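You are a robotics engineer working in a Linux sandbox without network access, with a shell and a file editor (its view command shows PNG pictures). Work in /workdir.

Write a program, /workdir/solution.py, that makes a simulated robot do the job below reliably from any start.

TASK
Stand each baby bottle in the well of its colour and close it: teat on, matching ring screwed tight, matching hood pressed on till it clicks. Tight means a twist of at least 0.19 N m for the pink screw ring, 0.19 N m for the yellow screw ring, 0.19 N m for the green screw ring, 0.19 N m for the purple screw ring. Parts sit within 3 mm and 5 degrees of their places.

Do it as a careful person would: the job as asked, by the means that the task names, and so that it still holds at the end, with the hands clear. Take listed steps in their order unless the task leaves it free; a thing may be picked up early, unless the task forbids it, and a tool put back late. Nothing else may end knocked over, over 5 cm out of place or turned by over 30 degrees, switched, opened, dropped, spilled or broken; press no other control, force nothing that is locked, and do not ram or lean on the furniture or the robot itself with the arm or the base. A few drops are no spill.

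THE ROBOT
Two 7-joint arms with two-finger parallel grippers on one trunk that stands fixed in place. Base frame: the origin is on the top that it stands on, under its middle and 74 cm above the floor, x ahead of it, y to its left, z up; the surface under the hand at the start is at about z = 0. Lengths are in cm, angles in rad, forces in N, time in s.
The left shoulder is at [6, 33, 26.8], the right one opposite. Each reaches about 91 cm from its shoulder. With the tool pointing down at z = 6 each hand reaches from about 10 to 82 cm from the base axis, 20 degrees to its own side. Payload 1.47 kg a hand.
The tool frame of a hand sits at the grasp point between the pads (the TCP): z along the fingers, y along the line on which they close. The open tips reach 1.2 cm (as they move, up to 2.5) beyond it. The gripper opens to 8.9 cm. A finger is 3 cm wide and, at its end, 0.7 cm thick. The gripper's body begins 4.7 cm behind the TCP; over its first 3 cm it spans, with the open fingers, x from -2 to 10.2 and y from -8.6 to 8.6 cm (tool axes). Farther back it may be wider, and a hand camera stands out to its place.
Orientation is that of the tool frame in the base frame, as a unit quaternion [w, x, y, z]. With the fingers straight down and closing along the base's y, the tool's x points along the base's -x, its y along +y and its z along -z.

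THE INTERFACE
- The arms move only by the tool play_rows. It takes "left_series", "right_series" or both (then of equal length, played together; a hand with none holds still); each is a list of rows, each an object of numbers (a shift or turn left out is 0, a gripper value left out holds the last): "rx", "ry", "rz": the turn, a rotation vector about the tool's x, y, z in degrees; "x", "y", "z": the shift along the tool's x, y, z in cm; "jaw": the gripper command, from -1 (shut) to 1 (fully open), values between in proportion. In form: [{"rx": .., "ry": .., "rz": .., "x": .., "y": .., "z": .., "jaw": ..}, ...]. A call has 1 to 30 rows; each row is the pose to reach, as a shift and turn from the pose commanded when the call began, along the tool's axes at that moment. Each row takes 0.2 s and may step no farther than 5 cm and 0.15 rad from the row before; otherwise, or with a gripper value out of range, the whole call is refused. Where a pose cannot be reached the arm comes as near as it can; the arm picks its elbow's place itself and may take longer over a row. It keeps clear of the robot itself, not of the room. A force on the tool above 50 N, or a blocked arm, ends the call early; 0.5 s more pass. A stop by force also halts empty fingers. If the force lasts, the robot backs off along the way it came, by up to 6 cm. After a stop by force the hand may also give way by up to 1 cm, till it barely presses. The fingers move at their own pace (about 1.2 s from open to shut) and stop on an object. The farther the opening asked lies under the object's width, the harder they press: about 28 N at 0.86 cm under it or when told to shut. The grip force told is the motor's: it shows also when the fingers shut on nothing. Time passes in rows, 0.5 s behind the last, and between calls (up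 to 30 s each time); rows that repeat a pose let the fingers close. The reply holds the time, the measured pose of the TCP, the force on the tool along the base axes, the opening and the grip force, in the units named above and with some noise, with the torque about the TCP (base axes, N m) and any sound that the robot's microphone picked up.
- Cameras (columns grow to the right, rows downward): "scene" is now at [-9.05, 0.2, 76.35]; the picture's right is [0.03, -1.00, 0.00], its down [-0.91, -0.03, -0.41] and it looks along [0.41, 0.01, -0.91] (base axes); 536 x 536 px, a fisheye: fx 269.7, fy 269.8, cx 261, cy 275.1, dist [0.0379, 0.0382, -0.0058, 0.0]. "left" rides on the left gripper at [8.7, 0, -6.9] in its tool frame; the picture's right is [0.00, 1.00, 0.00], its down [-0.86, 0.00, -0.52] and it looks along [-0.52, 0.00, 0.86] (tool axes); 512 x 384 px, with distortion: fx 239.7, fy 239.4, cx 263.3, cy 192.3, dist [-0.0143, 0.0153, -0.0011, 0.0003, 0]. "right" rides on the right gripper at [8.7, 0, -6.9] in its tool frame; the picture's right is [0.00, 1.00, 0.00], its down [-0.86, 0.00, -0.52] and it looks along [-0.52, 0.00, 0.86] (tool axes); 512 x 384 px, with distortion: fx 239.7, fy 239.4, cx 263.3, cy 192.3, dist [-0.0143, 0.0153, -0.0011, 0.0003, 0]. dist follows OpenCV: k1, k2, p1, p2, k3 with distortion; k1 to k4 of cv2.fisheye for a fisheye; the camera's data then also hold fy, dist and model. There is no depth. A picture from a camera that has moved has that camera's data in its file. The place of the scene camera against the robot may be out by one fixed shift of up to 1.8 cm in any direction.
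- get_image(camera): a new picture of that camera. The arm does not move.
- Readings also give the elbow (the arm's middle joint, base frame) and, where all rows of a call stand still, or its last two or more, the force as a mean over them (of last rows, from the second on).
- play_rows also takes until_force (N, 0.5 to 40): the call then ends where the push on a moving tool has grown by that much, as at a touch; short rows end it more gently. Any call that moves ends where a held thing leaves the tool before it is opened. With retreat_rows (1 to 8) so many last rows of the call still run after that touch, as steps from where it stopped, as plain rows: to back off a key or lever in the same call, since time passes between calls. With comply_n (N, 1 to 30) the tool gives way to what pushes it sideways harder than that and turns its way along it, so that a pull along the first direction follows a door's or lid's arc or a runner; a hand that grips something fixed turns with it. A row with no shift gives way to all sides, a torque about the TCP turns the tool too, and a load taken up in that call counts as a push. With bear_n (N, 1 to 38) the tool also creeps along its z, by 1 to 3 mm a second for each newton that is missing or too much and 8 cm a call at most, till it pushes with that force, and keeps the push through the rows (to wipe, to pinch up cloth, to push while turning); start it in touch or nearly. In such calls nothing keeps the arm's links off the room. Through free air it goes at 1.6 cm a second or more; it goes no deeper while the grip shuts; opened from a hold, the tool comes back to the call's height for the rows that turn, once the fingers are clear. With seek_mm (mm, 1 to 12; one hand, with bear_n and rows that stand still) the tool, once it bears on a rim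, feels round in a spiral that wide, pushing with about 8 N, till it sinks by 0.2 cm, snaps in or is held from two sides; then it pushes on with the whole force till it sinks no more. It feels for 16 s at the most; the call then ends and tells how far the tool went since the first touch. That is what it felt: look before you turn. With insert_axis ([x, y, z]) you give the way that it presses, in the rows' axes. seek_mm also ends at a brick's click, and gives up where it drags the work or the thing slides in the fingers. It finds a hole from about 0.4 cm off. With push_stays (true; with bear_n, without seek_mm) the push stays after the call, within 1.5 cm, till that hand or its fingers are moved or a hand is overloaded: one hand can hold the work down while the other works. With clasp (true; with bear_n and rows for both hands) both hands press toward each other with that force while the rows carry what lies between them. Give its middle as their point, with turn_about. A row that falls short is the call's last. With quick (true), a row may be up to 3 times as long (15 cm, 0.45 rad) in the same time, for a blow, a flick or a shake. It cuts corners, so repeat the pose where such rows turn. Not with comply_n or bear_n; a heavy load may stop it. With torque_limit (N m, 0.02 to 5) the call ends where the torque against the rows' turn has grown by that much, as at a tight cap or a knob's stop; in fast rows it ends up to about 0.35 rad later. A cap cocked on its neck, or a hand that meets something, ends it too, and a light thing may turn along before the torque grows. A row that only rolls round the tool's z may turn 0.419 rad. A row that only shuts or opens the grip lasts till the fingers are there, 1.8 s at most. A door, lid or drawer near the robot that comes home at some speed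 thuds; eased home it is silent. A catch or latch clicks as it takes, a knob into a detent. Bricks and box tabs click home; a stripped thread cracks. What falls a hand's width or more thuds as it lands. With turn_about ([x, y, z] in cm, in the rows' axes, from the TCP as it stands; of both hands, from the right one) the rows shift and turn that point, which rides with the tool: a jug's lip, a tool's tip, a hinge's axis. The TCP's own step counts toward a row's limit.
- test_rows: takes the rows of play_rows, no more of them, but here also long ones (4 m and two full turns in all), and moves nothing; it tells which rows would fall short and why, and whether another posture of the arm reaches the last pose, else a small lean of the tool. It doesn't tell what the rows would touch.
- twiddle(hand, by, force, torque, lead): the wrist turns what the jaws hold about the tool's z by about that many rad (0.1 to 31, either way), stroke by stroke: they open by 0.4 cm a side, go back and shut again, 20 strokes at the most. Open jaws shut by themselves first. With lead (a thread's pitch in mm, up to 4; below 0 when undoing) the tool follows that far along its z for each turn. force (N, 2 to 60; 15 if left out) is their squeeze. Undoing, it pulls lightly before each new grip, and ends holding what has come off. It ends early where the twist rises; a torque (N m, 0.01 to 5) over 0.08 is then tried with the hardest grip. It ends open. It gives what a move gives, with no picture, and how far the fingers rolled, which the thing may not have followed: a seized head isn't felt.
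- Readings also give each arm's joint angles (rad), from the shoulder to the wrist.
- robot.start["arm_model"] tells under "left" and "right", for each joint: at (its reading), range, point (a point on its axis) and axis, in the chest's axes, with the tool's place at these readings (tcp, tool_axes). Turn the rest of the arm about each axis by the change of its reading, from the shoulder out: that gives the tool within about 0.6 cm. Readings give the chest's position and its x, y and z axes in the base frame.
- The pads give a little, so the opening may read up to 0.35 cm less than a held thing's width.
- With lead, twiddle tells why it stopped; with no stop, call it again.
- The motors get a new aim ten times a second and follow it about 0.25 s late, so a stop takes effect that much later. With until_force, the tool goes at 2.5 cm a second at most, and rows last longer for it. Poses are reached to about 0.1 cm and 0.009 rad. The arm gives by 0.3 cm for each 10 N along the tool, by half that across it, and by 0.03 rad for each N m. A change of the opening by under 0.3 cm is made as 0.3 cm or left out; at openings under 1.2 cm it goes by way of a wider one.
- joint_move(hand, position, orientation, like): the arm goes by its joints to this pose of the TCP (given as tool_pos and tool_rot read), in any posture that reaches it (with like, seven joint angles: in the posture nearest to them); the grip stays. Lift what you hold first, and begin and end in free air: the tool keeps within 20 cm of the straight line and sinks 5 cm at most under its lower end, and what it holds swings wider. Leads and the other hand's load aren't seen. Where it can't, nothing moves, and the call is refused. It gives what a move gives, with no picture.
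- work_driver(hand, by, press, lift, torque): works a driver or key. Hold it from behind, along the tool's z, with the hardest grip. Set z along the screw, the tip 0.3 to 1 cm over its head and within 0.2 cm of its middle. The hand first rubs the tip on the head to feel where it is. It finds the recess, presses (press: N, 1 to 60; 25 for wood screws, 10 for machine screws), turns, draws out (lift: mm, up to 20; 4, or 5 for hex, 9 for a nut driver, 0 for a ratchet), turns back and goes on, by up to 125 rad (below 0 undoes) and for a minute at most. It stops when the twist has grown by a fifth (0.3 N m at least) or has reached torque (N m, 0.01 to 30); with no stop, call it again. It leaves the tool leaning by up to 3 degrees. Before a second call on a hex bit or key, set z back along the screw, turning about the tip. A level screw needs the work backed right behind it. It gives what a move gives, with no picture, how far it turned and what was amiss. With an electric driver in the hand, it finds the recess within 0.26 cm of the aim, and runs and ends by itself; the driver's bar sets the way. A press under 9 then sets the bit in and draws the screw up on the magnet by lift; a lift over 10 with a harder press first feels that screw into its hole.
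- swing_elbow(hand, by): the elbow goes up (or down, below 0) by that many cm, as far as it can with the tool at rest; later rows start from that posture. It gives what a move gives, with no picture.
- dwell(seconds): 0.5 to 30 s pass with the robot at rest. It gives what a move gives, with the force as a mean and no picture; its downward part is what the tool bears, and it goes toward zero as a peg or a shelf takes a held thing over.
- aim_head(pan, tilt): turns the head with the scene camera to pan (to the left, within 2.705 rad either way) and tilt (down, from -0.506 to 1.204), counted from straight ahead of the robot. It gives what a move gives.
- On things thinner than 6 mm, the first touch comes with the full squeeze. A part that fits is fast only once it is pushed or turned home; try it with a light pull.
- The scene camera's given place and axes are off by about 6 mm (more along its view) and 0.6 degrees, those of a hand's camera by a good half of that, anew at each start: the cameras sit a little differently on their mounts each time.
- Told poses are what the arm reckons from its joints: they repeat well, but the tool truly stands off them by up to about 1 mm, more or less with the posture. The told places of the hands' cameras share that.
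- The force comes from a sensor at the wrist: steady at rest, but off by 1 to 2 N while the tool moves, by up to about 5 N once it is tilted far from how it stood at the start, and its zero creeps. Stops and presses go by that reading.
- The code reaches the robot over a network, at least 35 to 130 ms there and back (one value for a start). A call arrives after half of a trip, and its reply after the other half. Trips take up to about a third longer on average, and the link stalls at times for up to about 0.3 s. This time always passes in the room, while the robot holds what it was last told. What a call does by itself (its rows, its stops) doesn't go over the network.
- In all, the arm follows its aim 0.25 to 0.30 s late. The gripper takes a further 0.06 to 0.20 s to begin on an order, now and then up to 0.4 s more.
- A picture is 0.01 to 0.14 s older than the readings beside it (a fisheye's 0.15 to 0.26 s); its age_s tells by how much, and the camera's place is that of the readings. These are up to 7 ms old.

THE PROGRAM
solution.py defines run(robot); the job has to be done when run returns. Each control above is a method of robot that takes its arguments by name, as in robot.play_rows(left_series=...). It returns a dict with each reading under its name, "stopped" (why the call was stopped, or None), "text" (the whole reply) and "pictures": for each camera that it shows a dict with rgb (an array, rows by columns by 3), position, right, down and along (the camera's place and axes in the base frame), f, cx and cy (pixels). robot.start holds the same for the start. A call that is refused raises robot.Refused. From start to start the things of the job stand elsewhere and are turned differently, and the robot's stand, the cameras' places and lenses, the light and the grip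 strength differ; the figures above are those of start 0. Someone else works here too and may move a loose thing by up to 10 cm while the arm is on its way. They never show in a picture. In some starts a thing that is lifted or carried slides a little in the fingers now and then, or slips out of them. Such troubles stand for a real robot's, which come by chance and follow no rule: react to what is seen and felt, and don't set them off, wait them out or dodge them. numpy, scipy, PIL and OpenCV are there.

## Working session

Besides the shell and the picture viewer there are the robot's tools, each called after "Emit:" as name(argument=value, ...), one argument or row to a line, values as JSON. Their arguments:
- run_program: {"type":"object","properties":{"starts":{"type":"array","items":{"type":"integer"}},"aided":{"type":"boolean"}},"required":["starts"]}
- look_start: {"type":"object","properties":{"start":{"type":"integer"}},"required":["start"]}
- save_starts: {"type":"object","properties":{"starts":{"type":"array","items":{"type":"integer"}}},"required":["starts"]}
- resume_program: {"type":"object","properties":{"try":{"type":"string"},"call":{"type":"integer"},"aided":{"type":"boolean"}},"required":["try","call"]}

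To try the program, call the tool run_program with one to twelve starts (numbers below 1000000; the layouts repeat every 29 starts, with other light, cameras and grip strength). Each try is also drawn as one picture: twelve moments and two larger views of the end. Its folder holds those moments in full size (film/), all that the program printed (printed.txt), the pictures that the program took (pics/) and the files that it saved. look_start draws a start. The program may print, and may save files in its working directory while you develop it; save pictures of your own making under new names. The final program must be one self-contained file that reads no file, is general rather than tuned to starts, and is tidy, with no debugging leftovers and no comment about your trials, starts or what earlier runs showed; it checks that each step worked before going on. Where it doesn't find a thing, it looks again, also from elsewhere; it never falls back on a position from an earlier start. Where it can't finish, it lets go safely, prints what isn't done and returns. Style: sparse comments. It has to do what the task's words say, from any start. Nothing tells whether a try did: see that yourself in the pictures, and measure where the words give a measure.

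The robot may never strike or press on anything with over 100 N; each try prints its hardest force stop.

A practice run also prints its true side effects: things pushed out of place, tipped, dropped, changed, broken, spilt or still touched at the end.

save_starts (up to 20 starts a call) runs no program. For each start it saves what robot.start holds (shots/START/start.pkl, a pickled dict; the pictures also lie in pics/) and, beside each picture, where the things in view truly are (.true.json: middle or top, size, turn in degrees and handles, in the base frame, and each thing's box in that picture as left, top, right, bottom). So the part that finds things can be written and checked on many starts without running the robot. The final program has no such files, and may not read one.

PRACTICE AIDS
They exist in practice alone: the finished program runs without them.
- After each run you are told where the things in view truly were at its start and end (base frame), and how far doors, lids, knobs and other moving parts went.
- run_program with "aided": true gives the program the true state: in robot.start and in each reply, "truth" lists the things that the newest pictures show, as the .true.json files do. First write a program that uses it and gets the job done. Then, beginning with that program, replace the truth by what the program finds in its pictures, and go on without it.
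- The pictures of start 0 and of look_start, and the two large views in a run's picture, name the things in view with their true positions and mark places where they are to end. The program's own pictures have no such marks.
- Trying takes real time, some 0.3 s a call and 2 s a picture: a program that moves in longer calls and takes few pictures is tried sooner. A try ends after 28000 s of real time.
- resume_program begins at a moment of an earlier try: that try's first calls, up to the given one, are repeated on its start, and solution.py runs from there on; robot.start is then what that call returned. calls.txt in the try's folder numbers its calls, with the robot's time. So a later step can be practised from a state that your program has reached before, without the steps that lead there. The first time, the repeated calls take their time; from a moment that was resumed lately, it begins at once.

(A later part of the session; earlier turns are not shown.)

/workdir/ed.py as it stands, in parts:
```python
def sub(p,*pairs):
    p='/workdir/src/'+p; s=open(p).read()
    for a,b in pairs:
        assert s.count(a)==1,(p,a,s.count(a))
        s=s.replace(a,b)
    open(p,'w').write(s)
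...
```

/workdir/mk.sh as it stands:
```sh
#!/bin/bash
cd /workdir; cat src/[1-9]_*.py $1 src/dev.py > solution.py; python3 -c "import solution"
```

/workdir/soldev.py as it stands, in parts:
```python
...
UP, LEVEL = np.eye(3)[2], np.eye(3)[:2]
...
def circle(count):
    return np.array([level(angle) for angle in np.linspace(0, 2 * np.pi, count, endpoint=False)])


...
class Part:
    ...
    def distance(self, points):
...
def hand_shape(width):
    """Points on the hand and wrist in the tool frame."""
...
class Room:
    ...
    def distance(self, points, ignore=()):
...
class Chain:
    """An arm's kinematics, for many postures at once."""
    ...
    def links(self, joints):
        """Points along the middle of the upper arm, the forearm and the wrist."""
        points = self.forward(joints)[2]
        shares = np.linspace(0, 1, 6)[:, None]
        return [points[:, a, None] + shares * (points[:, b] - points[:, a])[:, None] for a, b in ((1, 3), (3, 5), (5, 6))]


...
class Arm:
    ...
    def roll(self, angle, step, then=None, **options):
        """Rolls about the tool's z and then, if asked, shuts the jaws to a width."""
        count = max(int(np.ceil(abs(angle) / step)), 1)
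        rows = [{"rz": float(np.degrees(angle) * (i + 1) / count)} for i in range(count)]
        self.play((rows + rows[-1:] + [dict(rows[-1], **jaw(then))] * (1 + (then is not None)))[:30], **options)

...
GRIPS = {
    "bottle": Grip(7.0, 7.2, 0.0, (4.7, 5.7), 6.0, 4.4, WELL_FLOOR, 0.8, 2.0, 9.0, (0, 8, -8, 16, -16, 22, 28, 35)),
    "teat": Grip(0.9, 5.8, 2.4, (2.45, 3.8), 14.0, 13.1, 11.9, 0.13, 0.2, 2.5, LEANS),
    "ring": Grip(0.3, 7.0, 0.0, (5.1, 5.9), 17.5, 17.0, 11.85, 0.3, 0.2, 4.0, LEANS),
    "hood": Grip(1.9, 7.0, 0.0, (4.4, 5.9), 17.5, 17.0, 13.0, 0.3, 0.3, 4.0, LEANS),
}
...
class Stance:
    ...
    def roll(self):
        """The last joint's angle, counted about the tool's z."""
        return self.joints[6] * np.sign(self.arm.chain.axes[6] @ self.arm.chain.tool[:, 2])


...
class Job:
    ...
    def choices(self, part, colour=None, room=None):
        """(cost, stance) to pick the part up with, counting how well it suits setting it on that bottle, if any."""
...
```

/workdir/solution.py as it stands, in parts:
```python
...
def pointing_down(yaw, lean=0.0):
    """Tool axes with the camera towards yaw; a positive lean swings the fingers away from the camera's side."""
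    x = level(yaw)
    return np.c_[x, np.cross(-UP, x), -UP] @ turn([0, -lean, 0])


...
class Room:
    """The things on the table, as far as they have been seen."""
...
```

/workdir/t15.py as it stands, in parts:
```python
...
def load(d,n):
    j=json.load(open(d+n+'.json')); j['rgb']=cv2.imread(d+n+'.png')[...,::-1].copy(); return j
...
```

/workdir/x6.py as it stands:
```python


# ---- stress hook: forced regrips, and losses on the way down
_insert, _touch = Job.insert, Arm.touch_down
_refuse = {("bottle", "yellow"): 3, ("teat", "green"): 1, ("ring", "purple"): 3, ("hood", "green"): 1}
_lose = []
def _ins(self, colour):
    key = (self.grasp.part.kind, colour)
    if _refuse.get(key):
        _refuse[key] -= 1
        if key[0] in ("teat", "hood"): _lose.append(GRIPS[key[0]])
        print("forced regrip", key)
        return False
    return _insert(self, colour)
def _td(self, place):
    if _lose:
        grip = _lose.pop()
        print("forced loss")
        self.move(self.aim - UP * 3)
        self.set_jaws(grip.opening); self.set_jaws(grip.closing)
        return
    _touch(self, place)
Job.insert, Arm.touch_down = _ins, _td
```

```bash
cd /workdir && cat src/[1-9]_*.py src/dev.py > soldev.py; python3 - <<'E'
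import pickle,numpy as np
import soldev as S
first,log=pickle.load(open('runs/049_start90/log.pkl','rb'))
for i in (790,791,801,810,863,864,874,910,911,961,962,963,964):
    n,a,r=log[i-1]
    if n!='play_rows': continue
    side='left' if 'left_series' in a else 'right'
    ch=S.Chain(first['arm_model'][side],np.array(first['chest position']))
    J=np.array(r[side+'_joint angles']); up,fo,wr=ch.links(J[None])
    F=S.Rotation.from_quat(np.roll(r[side+'_tool_rot'],-1)).as_matrix()
    print(i,side,len(a[side+'_series']),r['time_s'],r[side+'_tool_pos'],F[:,2].round(2),J,'elbow',r[side+'_elbow'],'fore end',fo[0,-1].round(1),'wrist',wr[0].round(1).tolist(),r['stopped'])
print(log[790][2]['text'][:900]); print(log[790][1])
print([t for t in log[786][2]['truth'] if 'leaf' in t['name'] or 'green bottle hood' in t['name']])
E
sed -n 594,648p solution.py; ls runs/049_start90/film
```

```text
790 left 1 1335.9 [49.9, -3.72, 8.49] [ 0.89 -0.01 -0.45] [ 0.92  0.43 -0.    2.18 -1.91  0.84  2.59] elbow [16.39, 19.39, 51.2] fore end [30.8  0.5 25.4] wrist [[30.8, 0.5, 25.4], [32.0, -0.3, 23.4], [33.1, -1.1, 21.3], [34.3, -2.0, 19.3], [35.4, -2.8, 17.3], [36.6, -3.6, 15.2]] None
791 left 10 1338.5 [50.29, -5.0, 6.2] [ 0.9  -0.02 -0.44] [ 0.92  0.52  0.01  2.13 -1.94  0.87  2.66] elbow [17.52, 17.71, 49.59] fore end [31.1 -0.9 23. ] wrist [[31.1, -0.9, 23.0], [32.2, -1.6, 20.9], [33.4, -2.4, 18.9], [34.5, -3.2, 16.8], [35.6, -3.9, 14.8], [36.8, -4.7, 12.7]] stopped in row 10 (left hand): the arm was blocked (hand on something outside); the commanded pose is now the measured one
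801 left 10 1353.6 [51.51, -5.1, 8.77] [ 0.9  -0.03 -0.43] [ 0.89  0.47  0.02  2.12 -1.95  0.85  2.64] elbow [17.31, 18.89, 50.51] fore end [32.1 -0.4 25.1] wrist [[32.1, -0.4, 25.1], [33.3, -1.3, 23.1], [34.4, -2.1, 21.2], [35.6, -3.0, 19.2], [36.8, -3.8, 17.2], [37.9, -4.7, 15.2]] stopped in row 10 (left hand): the arm was blocked (hand on something outside); the commanded pose is now the measured one
810 left 10 1368.2 [50.91, -4.96, 7.47] [ 0.9  -0.02 -0.44] [ 0.89  0.5   0.03  2.13 -1.95  0.86  2.64] elbow [17.6, 18.47, 50.09] fore end [31.7 -0.5 24.1] wrist [[31.7, -0.5, 24.1], [32.8, -1.3, 22.1], [34.0, -2.2, 20.1], [35.1, -3.0, 18.1], [36.3, -3.8, 16.0], [37.4, -4.6, 14.0]] stopped in row 10 (left hand): the arm was blocked (hand on something outside); the commanded pose is now the measured one
864 right 10 1453.1 [51.13, -2.4, 6.85] [ 0.9   0.01 -0.44] [ 0.78  0.4   0.03  2.31 -2.11  0.85  2.76] elbow [17.48, -21.5, 51.72] fore end [32.  -5.7 23.9] wrist [[32.0, -5.7, 23.9], [33.2, -5.1, 21.8], [34.3, -4.5, 19.7], [35.4, -3.8, 17.6], [36.5, -3.2, 15.5], [37.7, -2.5, 13.4]] stopped in row 10 (right hand): the arm was blocked (hand on something outside); the commanded pose is now the measured one
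874 right 10 1468.3 [51.54, -1.75, 9.23] [ 0.91  0.03 -0.42] [ 0.77  0.35  0.04  2.31 -2.11  0.85  2.75] elbow [16.63, -22.41, 52.47] fore end [32.  -5.7 25.6] wrist [[32.0, -5.7, 25.6], [33.2, -5.0, 23.6], [34.3, -4.3, 21.5], [35.5, -3.6, 19.5], [36.7, -2.9, 17.4], [37.9, -2.2, 15.4]] stopped in row 9 (right hand): the arm was blocked (hand on something outside); the commanded pose is now the measured one
911 left 10 1524.5 [50.72, -5.1, 8.0] [ 0.9  -0.03 -0.43] [ 0.9   0.48  0.03  2.13 -1.95  0.86  2.65] elbow [17.3, 18.61, 50.29] fore end [31.4 -0.6 24.5] wrist [[31.4, -0.6, 24.5], [32.6, -1.4, 22.5], [33.7, -2.2, 20.5], [34.9, -3.0, 18.5], [36.1, -3.9, 16.5], [37.2, -4.7, 14.5]] stopped in row 10 (left hand): the arm was blocked (hand on something outside); the commanded pose is now the measured one
961 right 25 1604.6 [49.25, -4.12, 8.56] [ 0.83 -0.   -0.56] [ 0.66  0.26  0.1   2.37 -1.99  0.69  2.56] elbow [15.71, -24.81, 53.71] fore end [32.3 -8.2 27.6] wrist [[32.3, -8.2, 27.6], [33.2, -7.4, 25.5], [34.1, -6.6, 23.3], [35.0, -5.7, 21.2], [35.9, -4.9, 19.1], [36.8, -4.1, 16.9]] None
963 right 1 1606.1 [49.38, -4.18, 8.58] [ 0.83 -0.   -0.56] [ 0.66  0.26  0.1   2.37 -1.99  0.69  2.56] elbow [15.71, -24.81, 53.71] fore end [32.4 -8.3 27.7] wrist [[32.4, -8.3, 27.7], [33.3, -7.5, 25.5], [34.2, -6.6, 23.4], [35.1, -5.8, 21.2], [36.0, -4.9, 19.1], [36.9, -4.1, 17.0]] None
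964 right 10 1608.7 [49.34, -3.97, 3.92] [ 0.83  0.   -0.56] [ 0.7   0.41  0.07  2.33 -2.09  0.74  2.7 ] elbow [18.3, -22.22, 51.69] fore end [32.7 -7.3 23.4] wrist [[32.7, -7.3, 23.4], [33.6, -6.6, 21.1], [34.4, -5.9, 18.9], [35.2, -5.3, 16.7], [36.1, -4.6, 14.5], [36.9, -4.0, 12.3]] None
time_s: 1338.5
left_tool_pos: [50.29, -5.0, 6.2]
left_tool_rot: [0.014, 0.849, 0.006, 0.529]
left_ft_force: [1.9, 0.1, 1.9]
left_torque: [-0.04, 0.32, -0.02]
left_grip_width: 7.0
left_grip_force: 0.1
left_joint angles: [0.922, 0.524, 0.012, 2.128, -1.944, 0.871, 2.662]
left_elbow: [17.52, 17.71, 49.59]
right_tool_pos: [9.38, -80.86, 44.0]
right_tool_rot: [0.0, 0.731, -0.682, 0.0]
right_ft_force: [-0.2, -0.7, 0.6]
right_torque: [0.12, -0.04, 0.0]
right_grip_width: 7.05
right_grip_force: 0.2
right_joint angles: [-1.438, 0.091, -0.068, 1.318, 0.005, 1.735, -0.003]
right_elbow: [6.69, -40.8, 55.52]
left joints allow a turn about the tool's z of: [5.76, -0.349]
the left wrist leant on something, up to 58 N
chest position: [-0.01, 0.0, 26.81]
chest axes: [[1.0, 0.0, 0.0002], [0.0, 1.0, -0.0001], [-0.0002, 0.0001, 1.0]]
head pan, tilt: [-0.244, 1.079]
hardest press of base, trunk or arm so far:
{'left_series': [{'x': -0.4200740033099363, 'y': -0.0031460582631059994, 'z': 0.21346299459297252, 'rx': 0.0, 'ry': 0.0, 'rz': 0.0}, {'x': -0.8401480066198725, 'y': -0.006292116526211999, 'z': 0.42692598918594504, 'rx': 0.0, 'ry': 0.0, 'rz': 0.0}, {'x': -1.260222009929812, 'y': -0.009438174789318408, 'z': 0.6403889837789112, 'rx': 0.0, 'ry': 0.0, 'rz': 0.0}, {'x': -1.6802960132397484, 'y': -0.012584233052424407, 'z': 0.8538519783718836, 'rx': 0.0, 'ry': 0.0, 'rz': 0.0}, {'x': -2.1003700165496846, 'y': -0.015730291315530404, 'z': 1.0673149729648561, 'rx': 0.0, 'ry': 0.0, 'rz': 0.0}, {'x': -2.520444019859621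, 'y': -0.018876349578636407, 'z': 1.2807779675578288, 'rx': 0.0, 'ry': 0.0, 'rz': 0.0}, {'x': -2.9405180231695573, 'y': -0.022022407841742406, 'z': 1.4942409621508013, 'rx': 0.0, 'ry': 0.0, 'rz': 0.0}, {'x': -3.3605920264794973, 'y': -0.025168466104848818, 'z': 1.7077039567437677, 'rx': 0.0, 'ry': 0.0, 'rz': 0.0}, {'x': -3.7806660297894337, 'y': -0.028314524367954817, 'z': 1.9211669513367402, 'rx': 0.0, 'ry': 0.0, 'rz': 0.0}, {'x': -4.20074003309937, 'y': -0.031460582631060816, 'z': 2.1346299459297127, 'rx': 0.0, 'ry': 0.0, 'rz': 0.0}], 'until_force': 6}
[{'name': 'green bottle hood', 'centre': [50.0, -3.4, 2.8], 'size': [5.6, 5.6, 4.5], 'yaw': 61.0, 'tilt': 157, 'foot_top_z': [-0.9, 6.4]}]


class Chain:
    """An arm's kinematics, for many postures at once."""

    # Joints 2 to 6 to start from. The first fold keeps joint 3; the others keep joint 5 and reach close to the base.
    FOLDS = np.array([(-0.3, 0, 2.3, 0, 1.2), (-0.3, -0.8, 2.8, 2.6, -0.4), (-0.3, 0.8, 2.8, -2.6, -0.4)])

    def __init__(self, model, chest):
        self.at, self.limits = np.array(model["at"]), np.array(model["range"])
        self.points, self.axes = np.array(model["point"]) + chest, unit(np.array(model["axis"]))
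        self.tcp = np.array(model["tcp"]) + chest
        self.tool = Rotation.from_matrix(np.array(model["tool_axes"]).T).as_matrix()
        self.base = self.points[0] * [1, 1, 0]

    def forward(self, joints):
        spins = turn((self.axes * (joints - self.at)[..., None]).reshape(-1, 3)).reshape(-1, 7, 3, 3)
        frame, shift, points, axes = np.eye(3)[None].repeat(len(joints), 0), 0, [], []
        for point, axis, spin in zip(self.points, self.axes, spins.swapaxes(0, 1)):
            points.append(frame @ point + shift)
            axes.append(frame @ axis)
            frame = frame @ spin
            shift = points[-1] - frame @ point
        return frame @ self.tcp + shift, frame @ self.tool, np.stack(points, 1), np.stack(axes, 1)

    def heading(self, places):
        return bearing(places - self.base)

    def solve(self, places, frames, folds, joints=None):
        """Joints for each pose and fold, and whether they reach it."""
        free = np.arange(7) != np.where(folds == 0, 2, 4)[:, None]
        if joints is None:
            joints = np.zeros((len(places), 7))
            joints[:, 0] = self.heading(places) * self.axes[0, 2] - self.FOLDS[folds, 1]
            joints[:, 1:6] = self.FOLDS[folds]
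            _, tool, _, axes = self.forward(joints)
            joints[:, 6] = np.arctan2(dot(np.cross(tool[..., 0], frames[..., 0]), axes[:, 6]),
                                      dot(tool[..., 0], frames[..., 0]))[:, 0]
        low, high = self.limits.T + [[0.08], [-0.08]]
        for _ in range(16):
            tcp, tool, points, axes = self.forward(joints)
            error = np.c_[(places - tcp) / 30, np.cross(tool, frames, axis=1).sum(2) / 2]
            slopes = np.concatenate([np.cross(axes, tcp[:, None] - points) / 30, axes], 2) * free[..., None]
            step = (slopes @ np.linalg.solve(slopes.swapaxes(1, 2) @ slopes + 3e-4 * np.eye(6), error[..., None]))[..., 0]
            joints = joints + step / np.maximum(1, np.abs(step).max(1, keepdims=True) / 0.3)
            joints = np.c_[np.clip(joints[:, :6], low[:6], high[:6]), wrap(joints[:, 6])]
        return joints, (np.linalg.norm(error, axis=1) < 0.005) & (np.abs(joints[:, 6]) < high[6] - 0.1)

    def links(self, joints):
        """Points along the middle of the upper arm, the forearm and the wrist."""
        points = self.forward(joints)[2]
        shares = np.linspace(0, 1, 6)[:, None]
        return [points[:, a, None] + shares * (points[:, b] - points[:, a])[:, None] for a, b in ((1, 3), (3, 5), (5, 6))]


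00_0s.png
01_45s.png
02_127s.png
03_176s.png
04_293s.png
05_409s.png
06_637s.png
07_876s.png
08_1081s.png
09_1265s.png
10_1566s.png
11_1760s.png
```

```bash
cd /workdir && python3 - <<'E'
import pickle,glob,re,numpy as np
from scipy.spatial.transform import Rotation as R
tot=0
for f in sorted(glob.glob('runs/*/log.pkl')):
    try: first,log=pickle.load(open(f,'rb'))
    except Exception as e: continue
    if len(log)>300: tot+=1
    hits=[]
    for i,(n,a,r) in enumerate(log,1):
        t=r.get('text','')
        for l in t.splitlines():
            if 'leant' in l or 'rammed' in l or 'struck' in l:
                side='left' if 'left' in l else 'right'
                F=R.from_quat(np.roll(r[side+'_tool_rot'],-1)).as_matrix() if side+'_tool_rot' in r else np.eye(3)
                hits.append((i,l.replace('leant on something, up to','').replace('the ',''),r.get(side+'_tool_pos'),F[:,2].round(2).tolist()))
    if hits: print(f,len(log),len(hits),hits[:2], max(int(re.findall(r'(\d+) N',h[1])[0]) for h in hits))
print(tot)
first,log=pickle.load(open('runs/049_start90/log.pkl','rb'))
print(log[790][2]['text'][860:1300]); print(log[-1][2]['text'][-400:])
E
```

```text
runs/049_start90/log.pkl 1054 15 [(791, 'left wrist  58 N', [50.29, -5.0, 6.2], [0.9, -0.02, -0.44]), (792, 'left wrist  20 N', [50.14, -4.81, 20.6], [0.89, -0.01, -0.45])] 59
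57
dest press of base, trunk or arm so far: 57 N
stops so far: 1
stopped in row 10 (left hand): the arm was blocked (hand on something outside); the commanded pose is now the measured one
dth: 7.05
right_grip_force: 0.1
right_joint angles: [0.827, -0.469, 0.115, 2.162, 0.056, 1.452, 0.745]
right_elbow: [-0.3, -38.91, 55.28]
right joints allow a turn about the tool's z of: [3.142, -4.887]
chest position: [-0.01, 0.0, 26.81]
chest axes: [[1.0, 0.0, 0.0], [0.0, 1.0, 0.0], [0.0, 0.0, 1.0]]
head pan, tilt: [-0.244, 1.079]
hardest press of base, trunk or arm so far: 59 N
stops so far: 11
```

View /workdir/runs/049_start90/film/10_1566s.png

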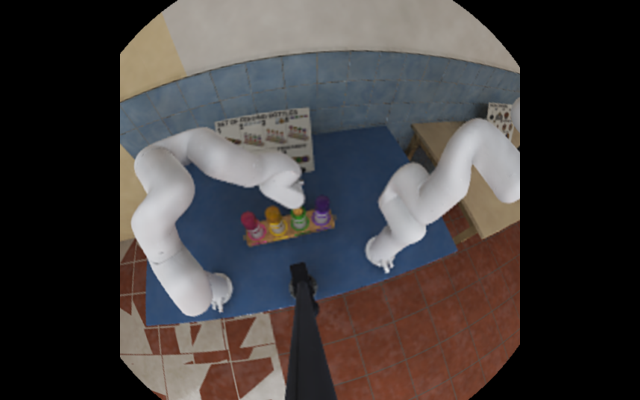

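```bash
cd /workdir && cat t18.py; cp soldev.py solold.py; grep -n "UP \* 22" src/*.py; grep -n "if self.stopped:" -B2 -A3 src/5*.py src/4*.py | head -40
```

```text
import pickle,numpy as np,solold,soldev
L=pickle.load(open('layouts.pkl','rb'))
for s in range(29):
    st=pickle.load(open(f'shots/{s}/start.pkl','rb'))
    class R: start=st; Refused=KeyError
    res={}
    for S in (solold,soldev):
        S.debug=lambda *a:None
        j=S.Job(R()); y=round(L[s]['rack'][1]/5)*5
        j.room.wells={c:np.array([25.05,y+13.25-8.83*k,S.RACK_TOP]) for k,c in enumerate(S.COLOURS)}
        for a in j.arms: a.wells=j.room.wells
        parts=[S.Part(t['name'].split()[-1],None if 'teat' in t['name'] else t['name'].split()[0],np.r_[t['centre'][:2],0.]) for t in L[s]['things'] if t['name']!='leaflet']
        for p in parts:
            if np.hypot(*p.foot[:2])>16.5: continue
            order=list(S.GRIPS).index(p.kind)
            out=[]
            for late in (0,1):
                j.room.parts=parts if not late else [q for q in parts if list(S.GRIPS).index(q.kind)>=order]+[S.Part(k,None,np.r_[w[:2],S.GRIPS[k].rests_at],home=c) for k in (('bottle',p.kind) if order else ()) for c,w in j.room.wells.items()]
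                ch=j.choices(p); out.append((round(float(ch[0][0]),1),len(ch)) if ch else None)
            res.setdefault((str(p),tuple(p.foot[:2].tolist())),[]).append(out)
    for k,v in res.items(): print(s,k,v[0],'->',v[1],flush=True)
src/3_space.py:77:                           circle(12) * 4.5 - UP * 18, circle(12) * 4.5 - UP * 22])
src/4_arm.py-69-                count += 1
src/4_arm.py-70-            self.play(self.rows(poses[:count], width), **options)
src/4_arm.py:71:            if self.stopped:
src/4_arm.py-72-                return False
src/4_arm.py-73-            place, frame = poses[count - 1]
src/4_arm.py-74-            gap = max(np.linalg.norm(place - self.place), 10 * np.linalg.norm(turn_of(self.frame.T @ frame)))
--
src/4_arm.py-128-                                        like=joints[0].tolist()))
src/4_arm.py-129-        self.aim = self.place
src/4_arm.py:130:        if self.stopped:
src/4_arm.py-131-            raise Setback(f"the {self.side} arm was stopped: {self.stopped}")
src/4_arm.py-132-
src/4_arm.py-133-    def sweep(self, place, frame, fold=0, joints=None):
```

```bash
cd /workdir && python3 - <<'E'
from ed import sub
sub('3_space.py',("circle(12) * 4.5 - UP * 18, circle(12) * 4.5 - UP * 22])","*(circle(12) * 4.5 - UP * back for back in (18, 22, 25.5))])"))
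sub('4_arm.py',("""            if self.stopped:
                return False
""","""            if self.stopped:
                if "blocked" in self.stopped:
                    self.dead_ends.append((self.place, self.frame))
                return False
"""))
E
cat src/[1-9]_*.py src/dev.py > soldev.py; grep -n "hand_shape" soldev.py; nproc
cat > t20.py <<'E'
import pickle,sys,numpy as np,solold,soldev
from multiprocessing import Pool
L=pickle.load(open('layouts.pkl','rb'))
def one(s):
    st=pickle.load(open(f'shots/{s}/start.pkl','rb'))
    class R: start=st; Refused=KeyError
    res={}
    for S in (solold,soldev):
        S.debug=lambda *a:None
        j=S.Job(R()); y=round(L[s]['rack'][1]/5)*5
        j.room.wells={c:np.array([25.05,y+13.25-8.83*k,S.RACK_TOP]) for k,c in enumerate(S.COLOURS)}
        for a in j.arms: a.wells=j.room.wells
        parts=[S.Part(t['name'].split()[-1],None if 'teat' in t['name'] else t['name'].split()[0],np.r_[t['centre'][:2],0.]) for t in L[s]['things'] if t['name']!='leaflet']
        for p in parts:
            if p.foot[0]>25: continue
            order=list(S.GRIPS).index(p.kind)
            j.room.parts=[q for q in parts if list(S.GRIPS).index(q.kind)>=order]+[S.Part(k,None,np.r_[w[:2],S.GRIPS[k].rests_at],home=c) for k in (('bottle',p.kind) if order else ()) for c,w in j.room.wells.items()]
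            ch=j.choices(p)
            res.setdefault((str(p),tuple(p.foot[:2].tolist())),[]).append((round(float(ch[0][0]),1),len(ch)) if ch else None)
    return [(s,k,v) for k,v in res.items()]
if __name__=='__main__':
    n=0
    for r in Pool(4).imap(one,range(29)):
        for s,k,v in r:
            n+=1
            if v[0] and (not v[1] or abs(v[0][0]-v[1][0])>0.05 or v[1][1]<0.8*v[0][1]): print(s,k,v,flush=True)
    print(n,'parts compared')
E
OMP_NUM_THREADS=1 timeout 550 python3 t20.py
```

```text
553:def hand_shape(width):
907:    shape = hand_shape(width)
957:    part, hand, ways = Part(kind, None, foot, axis), hand_shape(GRIPS[kind].opening), []
1005:             if part.distance(stance.place + hand_shape(7.0) @ stance.frame.T).min() > 0.3]
1023:                hand = stance.place + hand_shape(0.0) @ stance.frame.T
1269:        back, shape = arm.aim, hand_shape(arm.width) @ arm.frame.T
1428:        shape = np.r_[hand_shape(arm.width), load]
2
2 ('teat', (17.7, -0.2)) [(5.8, 8), (5.8, 4)]
2 ('green hood', (20.3, -45.1)) [(2.3, 273), (2.4, 273)]
113 parts compared
```

```bash
cd /workdir && sed -n 1008,1030p soldev.py; cat > t21.py <<'E'
import pickle,numpy as np,solold,soldev
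st,_=pickle.load(open('runs/049_start90/log.pkl','rb'))
class R: start=st; Refused=KeyError
for S in (solold,soldev):
    S.debug=lambda *a:None
    j=S.Job(R())
    j.room.wells={c:np.array([25.05,13.25-8.83*k,S.RACK_TOP]) for k,c in enumerate(S.COLOURS)}
    for a in j.arms: a.wells=j.room.wells
    p=S.Part('hood','green',np.array([50.19,-3.69,4.5]),-S.UP)
    j.room.parts=[p]+[S.Part(k,None,np.r_[w[:2],S.GRIPS[k].rests_at],home=c) for k in ('bottle','teat','ring') for c,w in j.room.wells.items()]
    for c,s in j.choices(p)[:5]:
        print(S.__name__,round(c,2),s.arm.side,round(np.degrees(s.lean)),s.frame[:,2].round(2),'gap',j.room.distance(s.place+soldev.hand_shape(7.0)[-36:]@s.frame.T,[p]).min().round(2))
E
python3 t21.py; ./mk.sh x6.py && echo built
```

```text
def nudges(arms, room, part):
    """(stance, stroke) for shut fingertips to push a cornered part towards open ground, best first."""
    rest, rated = Room([other for other in room.parts if other is not part], room.wells, room.card), []
    tips = {lean: np.array([0, 0, reach(0)]) for lean in np.radians((0, 12, -12, 24, -24, -36))}

    def gap(points):
        return min(rest.distance(points).min(), robot_distance(points, arms).min())

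    for way in circle(24):
        gaps = [gap(part.shell() + way * step) for step in (0, 2, 4, 6)]
        behind = np.r_[part.middle[:2], 1.4] - way * np.arange(2.0, 12.0, 0.3)[:, None]
        start = behind[np.argmax(part.distance(behind) > 2.2)]
        if min(gaps) > min(gaps[0], 0.5) - 0.4 and (part.shell() + 6 * way)[:, 0].min() > TABLE_EDGE:
            for stance in [s for arm in arms for s in stances_round(arm, arms, room, start, tips, 0.0, HOVER)[:20]]:
                hand = stance.place + hand_shape(0.0) @ stance.frame.T
                if min(gap(hand + way * step) for step in (2, 4, 6, 7.5)) > 0.3:
                    cost = stance.cost - 3 * min(gaps[-1], 4) + 2 * way[0] * np.sign(start[0] - 35)
                    rated.append((cost, stance, 7.5 * way))
    return [entry[1:] for entry in sorted(rated, key=lambda entry: entry[0])]


def varied(choices, count):
solold 8.48 right 35 [-0.5  -0.29 -0.82] gap 1.28
solold 8.48 right 35 [-0.41 -0.41 -0.82] gap 3.43
solold 8.48 right 35 [-0.29 -0.5  -0.82] gap 6.21
solold 8.48 right 35 [-0.15 -0.55 -0.82] gap 9.68
solold 8.48 right 35 [-0.   -0.57 -0.82] gap 13.31
soldev 8.48 right 35 [-0.41 -0.41 -0.82] gap 3.43
soldev 8.48 right 35 [-0.29 -0.5  -0.82] gap 6.21
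soldev 8.48 right 35 [-0.15 -0.55 -0.82] gap 9.68
soldev 8.48 right 35 [-0.   -0.57 -0.82] gap 13.31
soldev 8.48 right 35 [ 0.15 -0.55 -0.82] gap 16.13
built
```

Emit:
run_program(
  starts=[90,104],
  aided=true,
)

```text
start 90: the program ran to its end; ended at 1447 s after 848 calls; force stops 0; side effects: none; picture: runs/050_start90/film.png
truly, at the start (base frame, cm): pink baby bottle middle [33.8, -26.0, 5.8], turned -39.0 degrees; bottle teat middle [29.8, 28.8, 2.2], turned -146.0 degrees; yellow baby bottle middle [32.2, 16.5, 5.8], turned -81.0 degrees; bottle teat middle [8.5, -22.8, 2.2], turned 177.0 degrees; green baby bottle middle [35.9, -48.3, 5.8], turned -153.0 degrees; bottle teat middle [36.4, -36.8, 2.2], turned -138.0 degrees; purple baby bottle middle [45.9, -5.4, 5.8], turned -97.0 degrees; bottle teat middle [37.0, 8.1, 2.2], turned 4.0 degrees; pink screw ring middle [54.8, -27.5, 0.9], turned 114.0 degrees; pink bottle hood middle [6.9, 20.5, 2.3], turned 26.0 degrees; yellow screw ring middle [10.2, -14.5, 0.9], turned -32.0 degrees; yellow bottle hood middle [45.6, 31.9, 2.3], turned 34.0 degrees; green screw ring middle [37.5, 0.4, 0.9], turned -25.0 degrees; green bottle hood middle [27.7, -36.2, 2.3], turned 24.0 degrees; purple screw ring middle [22.1, 32.2, 0.9], turned -81.0 degrees; purple bottle hood middle [39.0, -14.0, 2.3], turned -72.0 degrees
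truly, at the end (base frame, cm): pink baby bottle middle [24.9, 13.3, 6.6], turned -123.0 degrees; yellow baby bottle middle [25.1, 4.5, 6.6], turned 78.0 degrees; green baby bottle middle [25.0, -4.3, 6.6], turned 160.0 degrees; purple baby bottle middle [25.0, -13.1, 6.6], turned 138.0 degrees; pink screw ring middle [24.9, 13.3, 12.2], turned -138.0 degrees; pink bottle hood middle [24.9, 13.3, 14.8], turned 66.0 degrees; yellow screw ring middle [25.1, 4.5, 12.1], turned 8.0 degrees; yellow bottle hood middle [25.1, 4.5, 14.8], turned -16.0 degrees; green screw ring middle [25.0, -4.3, 12.1], turned 27.0 degrees; green bottle hood middle [25.0, -4.3, 14.8], turned 85.0 degrees; purple screw ring middle [25.0, -13.1, 12.1], turned -164.0 degrees; purple bottle hood middle [25.0, -13.1, 14.8], turned -74.0 degrees
forced regrip ('bottle', 'yellow')
forced regrip ('bottle', 'yellow')
forced regrip ('bottle', 'yellow')
forced regrip ('teat', 'green')
forced loss
Setback: the teat did not get down to the table
forced regrip ('ring', 'purple')
forced regrip ('ring', 'purple')
forced regrip ('ring', 'purple')
forced regrip ('hood', 'green')
forced loss
Setback: the green hood did not get down to the table
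pink: done
yellow: done
green: done
purple: done

start 104: the program ran to its end; ended at 1359 s after 803 calls; force stops 0; side effects: none; picture: runs/050_start104/film.png
truly, at the start (base frame, cm): pink baby bottle middle [39.7, -60.7, 5.8], turned -7.0 degrees; bottle teat middle [29.1, 20.5, 2.2], turned 169.0 degrees; yellow baby bottle middle [44.7, 18.3, 5.8], turned -148.0 degrees; bottle teat middle [39.4, -12.7, 2.2], turned -127.0 degrees; green baby bottle middle [24.2, -51.4, 5.8], turned -139.0 degrees; bottle teat middle [27.4, -34.0, 2.2], turned 42.0 degrees; purple baby bottle middle [17.9, -14.5, 5.8], turned 98.0 degrees; bottle teat middle [10.4, -9.3, 2.2], turned -61.0 degrees; pink screw ring middle [40.4, -35.9, 0.9], turned -92.0 degrees; pink bottle hood middle [36.8, 5.0, 2.3], turned 85.0 degrees; yellow screw ring middle [38.8, -50.4, 0.9], turned 7.0 degrees; yellow bottle hood middle [42.2, 32.7, 2.3], turned 11.0 degrees; green screw ring middle [11.9, 3.0, 0.9], turned 38.0 degrees; green bottle hood middle [20.0, -37.9, 2.3], turned 86.0 degrees; purple screw ring middle [18.1, 19.4, 0.9], turned 66.0 degrees; purple bottle hood middle [38.7, -23.9, 2.3], turned -59.0 degrees
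truly, at the end (base frame, cm): pink baby bottle middle [24.9, 3.1, 6.6], turned -46.0 degrees; yellow baby bottle middle [25.1, -5.4, 6.6], turned 79.0 degrees; green baby bottle middle [25.0, -14.3, 6.6], turned -141.0 degrees; bottle teat middle [25.2, -23.0, 14.1], turned -50.0 degrees; purple baby bottle middle [25.2, -23.0, 6.6], turned -75.0 degrees; pink screw ring middle [24.9, 3.1, 12.1], turned 19.0 degrees; pink bottle hood middle [24.9, 3.1, 14.8], turned 94.0 degrees; yellow screw ring middle [25.1, -5.4, 12.1], turned 132.0 degrees; yellow bottle hood middle [25.1, -5.4, 14.8], turned -47.0 degrees; green screw ring middle [25.0, -14.3, 12.1], turned 52.0 degrees; green bottle hood middle [25.0, -14.3, 14.8], turned 165.0 degrees; purple screw ring middle [25.2, -23.0, 12.1], turned 23.0 degrees; purple bottle hood middle [25.2, -23.0, 14.8], turned -48.0 degrees; leaflet middle [59.2, -10.0, 13.3], turned -92.0 degrees
forced regrip ('bottle', 'yellow')
forced regrip ('bottle', 'yellow')
forced regrip ('bottle', 'yellow')
forced regrip ('teat', 'green')
forced loss
Setback: the teat did not get down to the table
forced regrip ('ring', 'purple')
forced regrip ('ring', 'purple')
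forced regrip ('ring', 'purple')
forced regrip ('hood', 'green')
forced loss
Setback: the green hood did not get down to the table
pink: done
yellow: done
green: done
purple: done
```

```bash
cd /workdir && cat > t22.py <<'E'
import pickle,glob,numpy as np,solold,soldev
for f in glob.glob('runs/050_*/log.pkl'):
    log=pickle.load(open(f,'rb'))[1]
    print(f,'leant',sum('leant' in r.get('text','') for _,_,r in log),'blocked',sum('blocked' in str(r.get('stopped')) for _,_,r in log))
for S in (solold,soldev):
    room=S.Room([S.Part(k,None,np.r_[25.05,13.25-8.83*i,S.GRIPS[k].rests_at],home=c) for k in ('bottle','teat','ring') for i,c in enumerate(S.COLOURS)])
    F=[S.pointing_down(y,np.radians(-63)) for y in (0,np.pi)]; F=max(F,key=lambda f:f[0,2])
    print(S.__name__,F[:,2].round(2),room.distance(np.array([49.9,-3.72,3.8])+S.hand_shape(7.0)@F.T).min().round(2))
E
python3 t22.py; python3 tidy.py && cp solution.py final_051.py && cp -r src src_v9 && diff final_046.py solution.py
```

```text
runs/050_start90/log.pkl leant 0 blocked 0
runs/050_start104/log.pkl leant 0 blocked 0
solold [ 0.89  0.   -0.45] 0.6
soldev [ 0.89  0.   -0.45] -1.03
undefined set()
long lines [] lines 1786
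555c555
<                            circle(12) * 4.5 - UP * 18, circle(12) * 4.5 - UP * 22])
---
>                            *(circle(12) * 4.5 - UP * back for back in (18, 22, 25.5))])
717a718,719
>                 if "blocked" in self.stopped:
>                     self.dead_ends.append((self.place, self.frame))
1461a1464,1465
>         if not grasp.holds or grasp.pose.foot[2] > 2.5:
>             raise Setback(f"the {grasp.part} did not get down to the table")
1576c1580
<         for _ in range(8):
---
>         for attempt in range(8):
1585a1590,1592
>             if attempt % 3 == 2 and part in self.room.parts:
>                 self.room.parts.remove(part)  # it may not stand the way it seems to
>                 self.survey()
```

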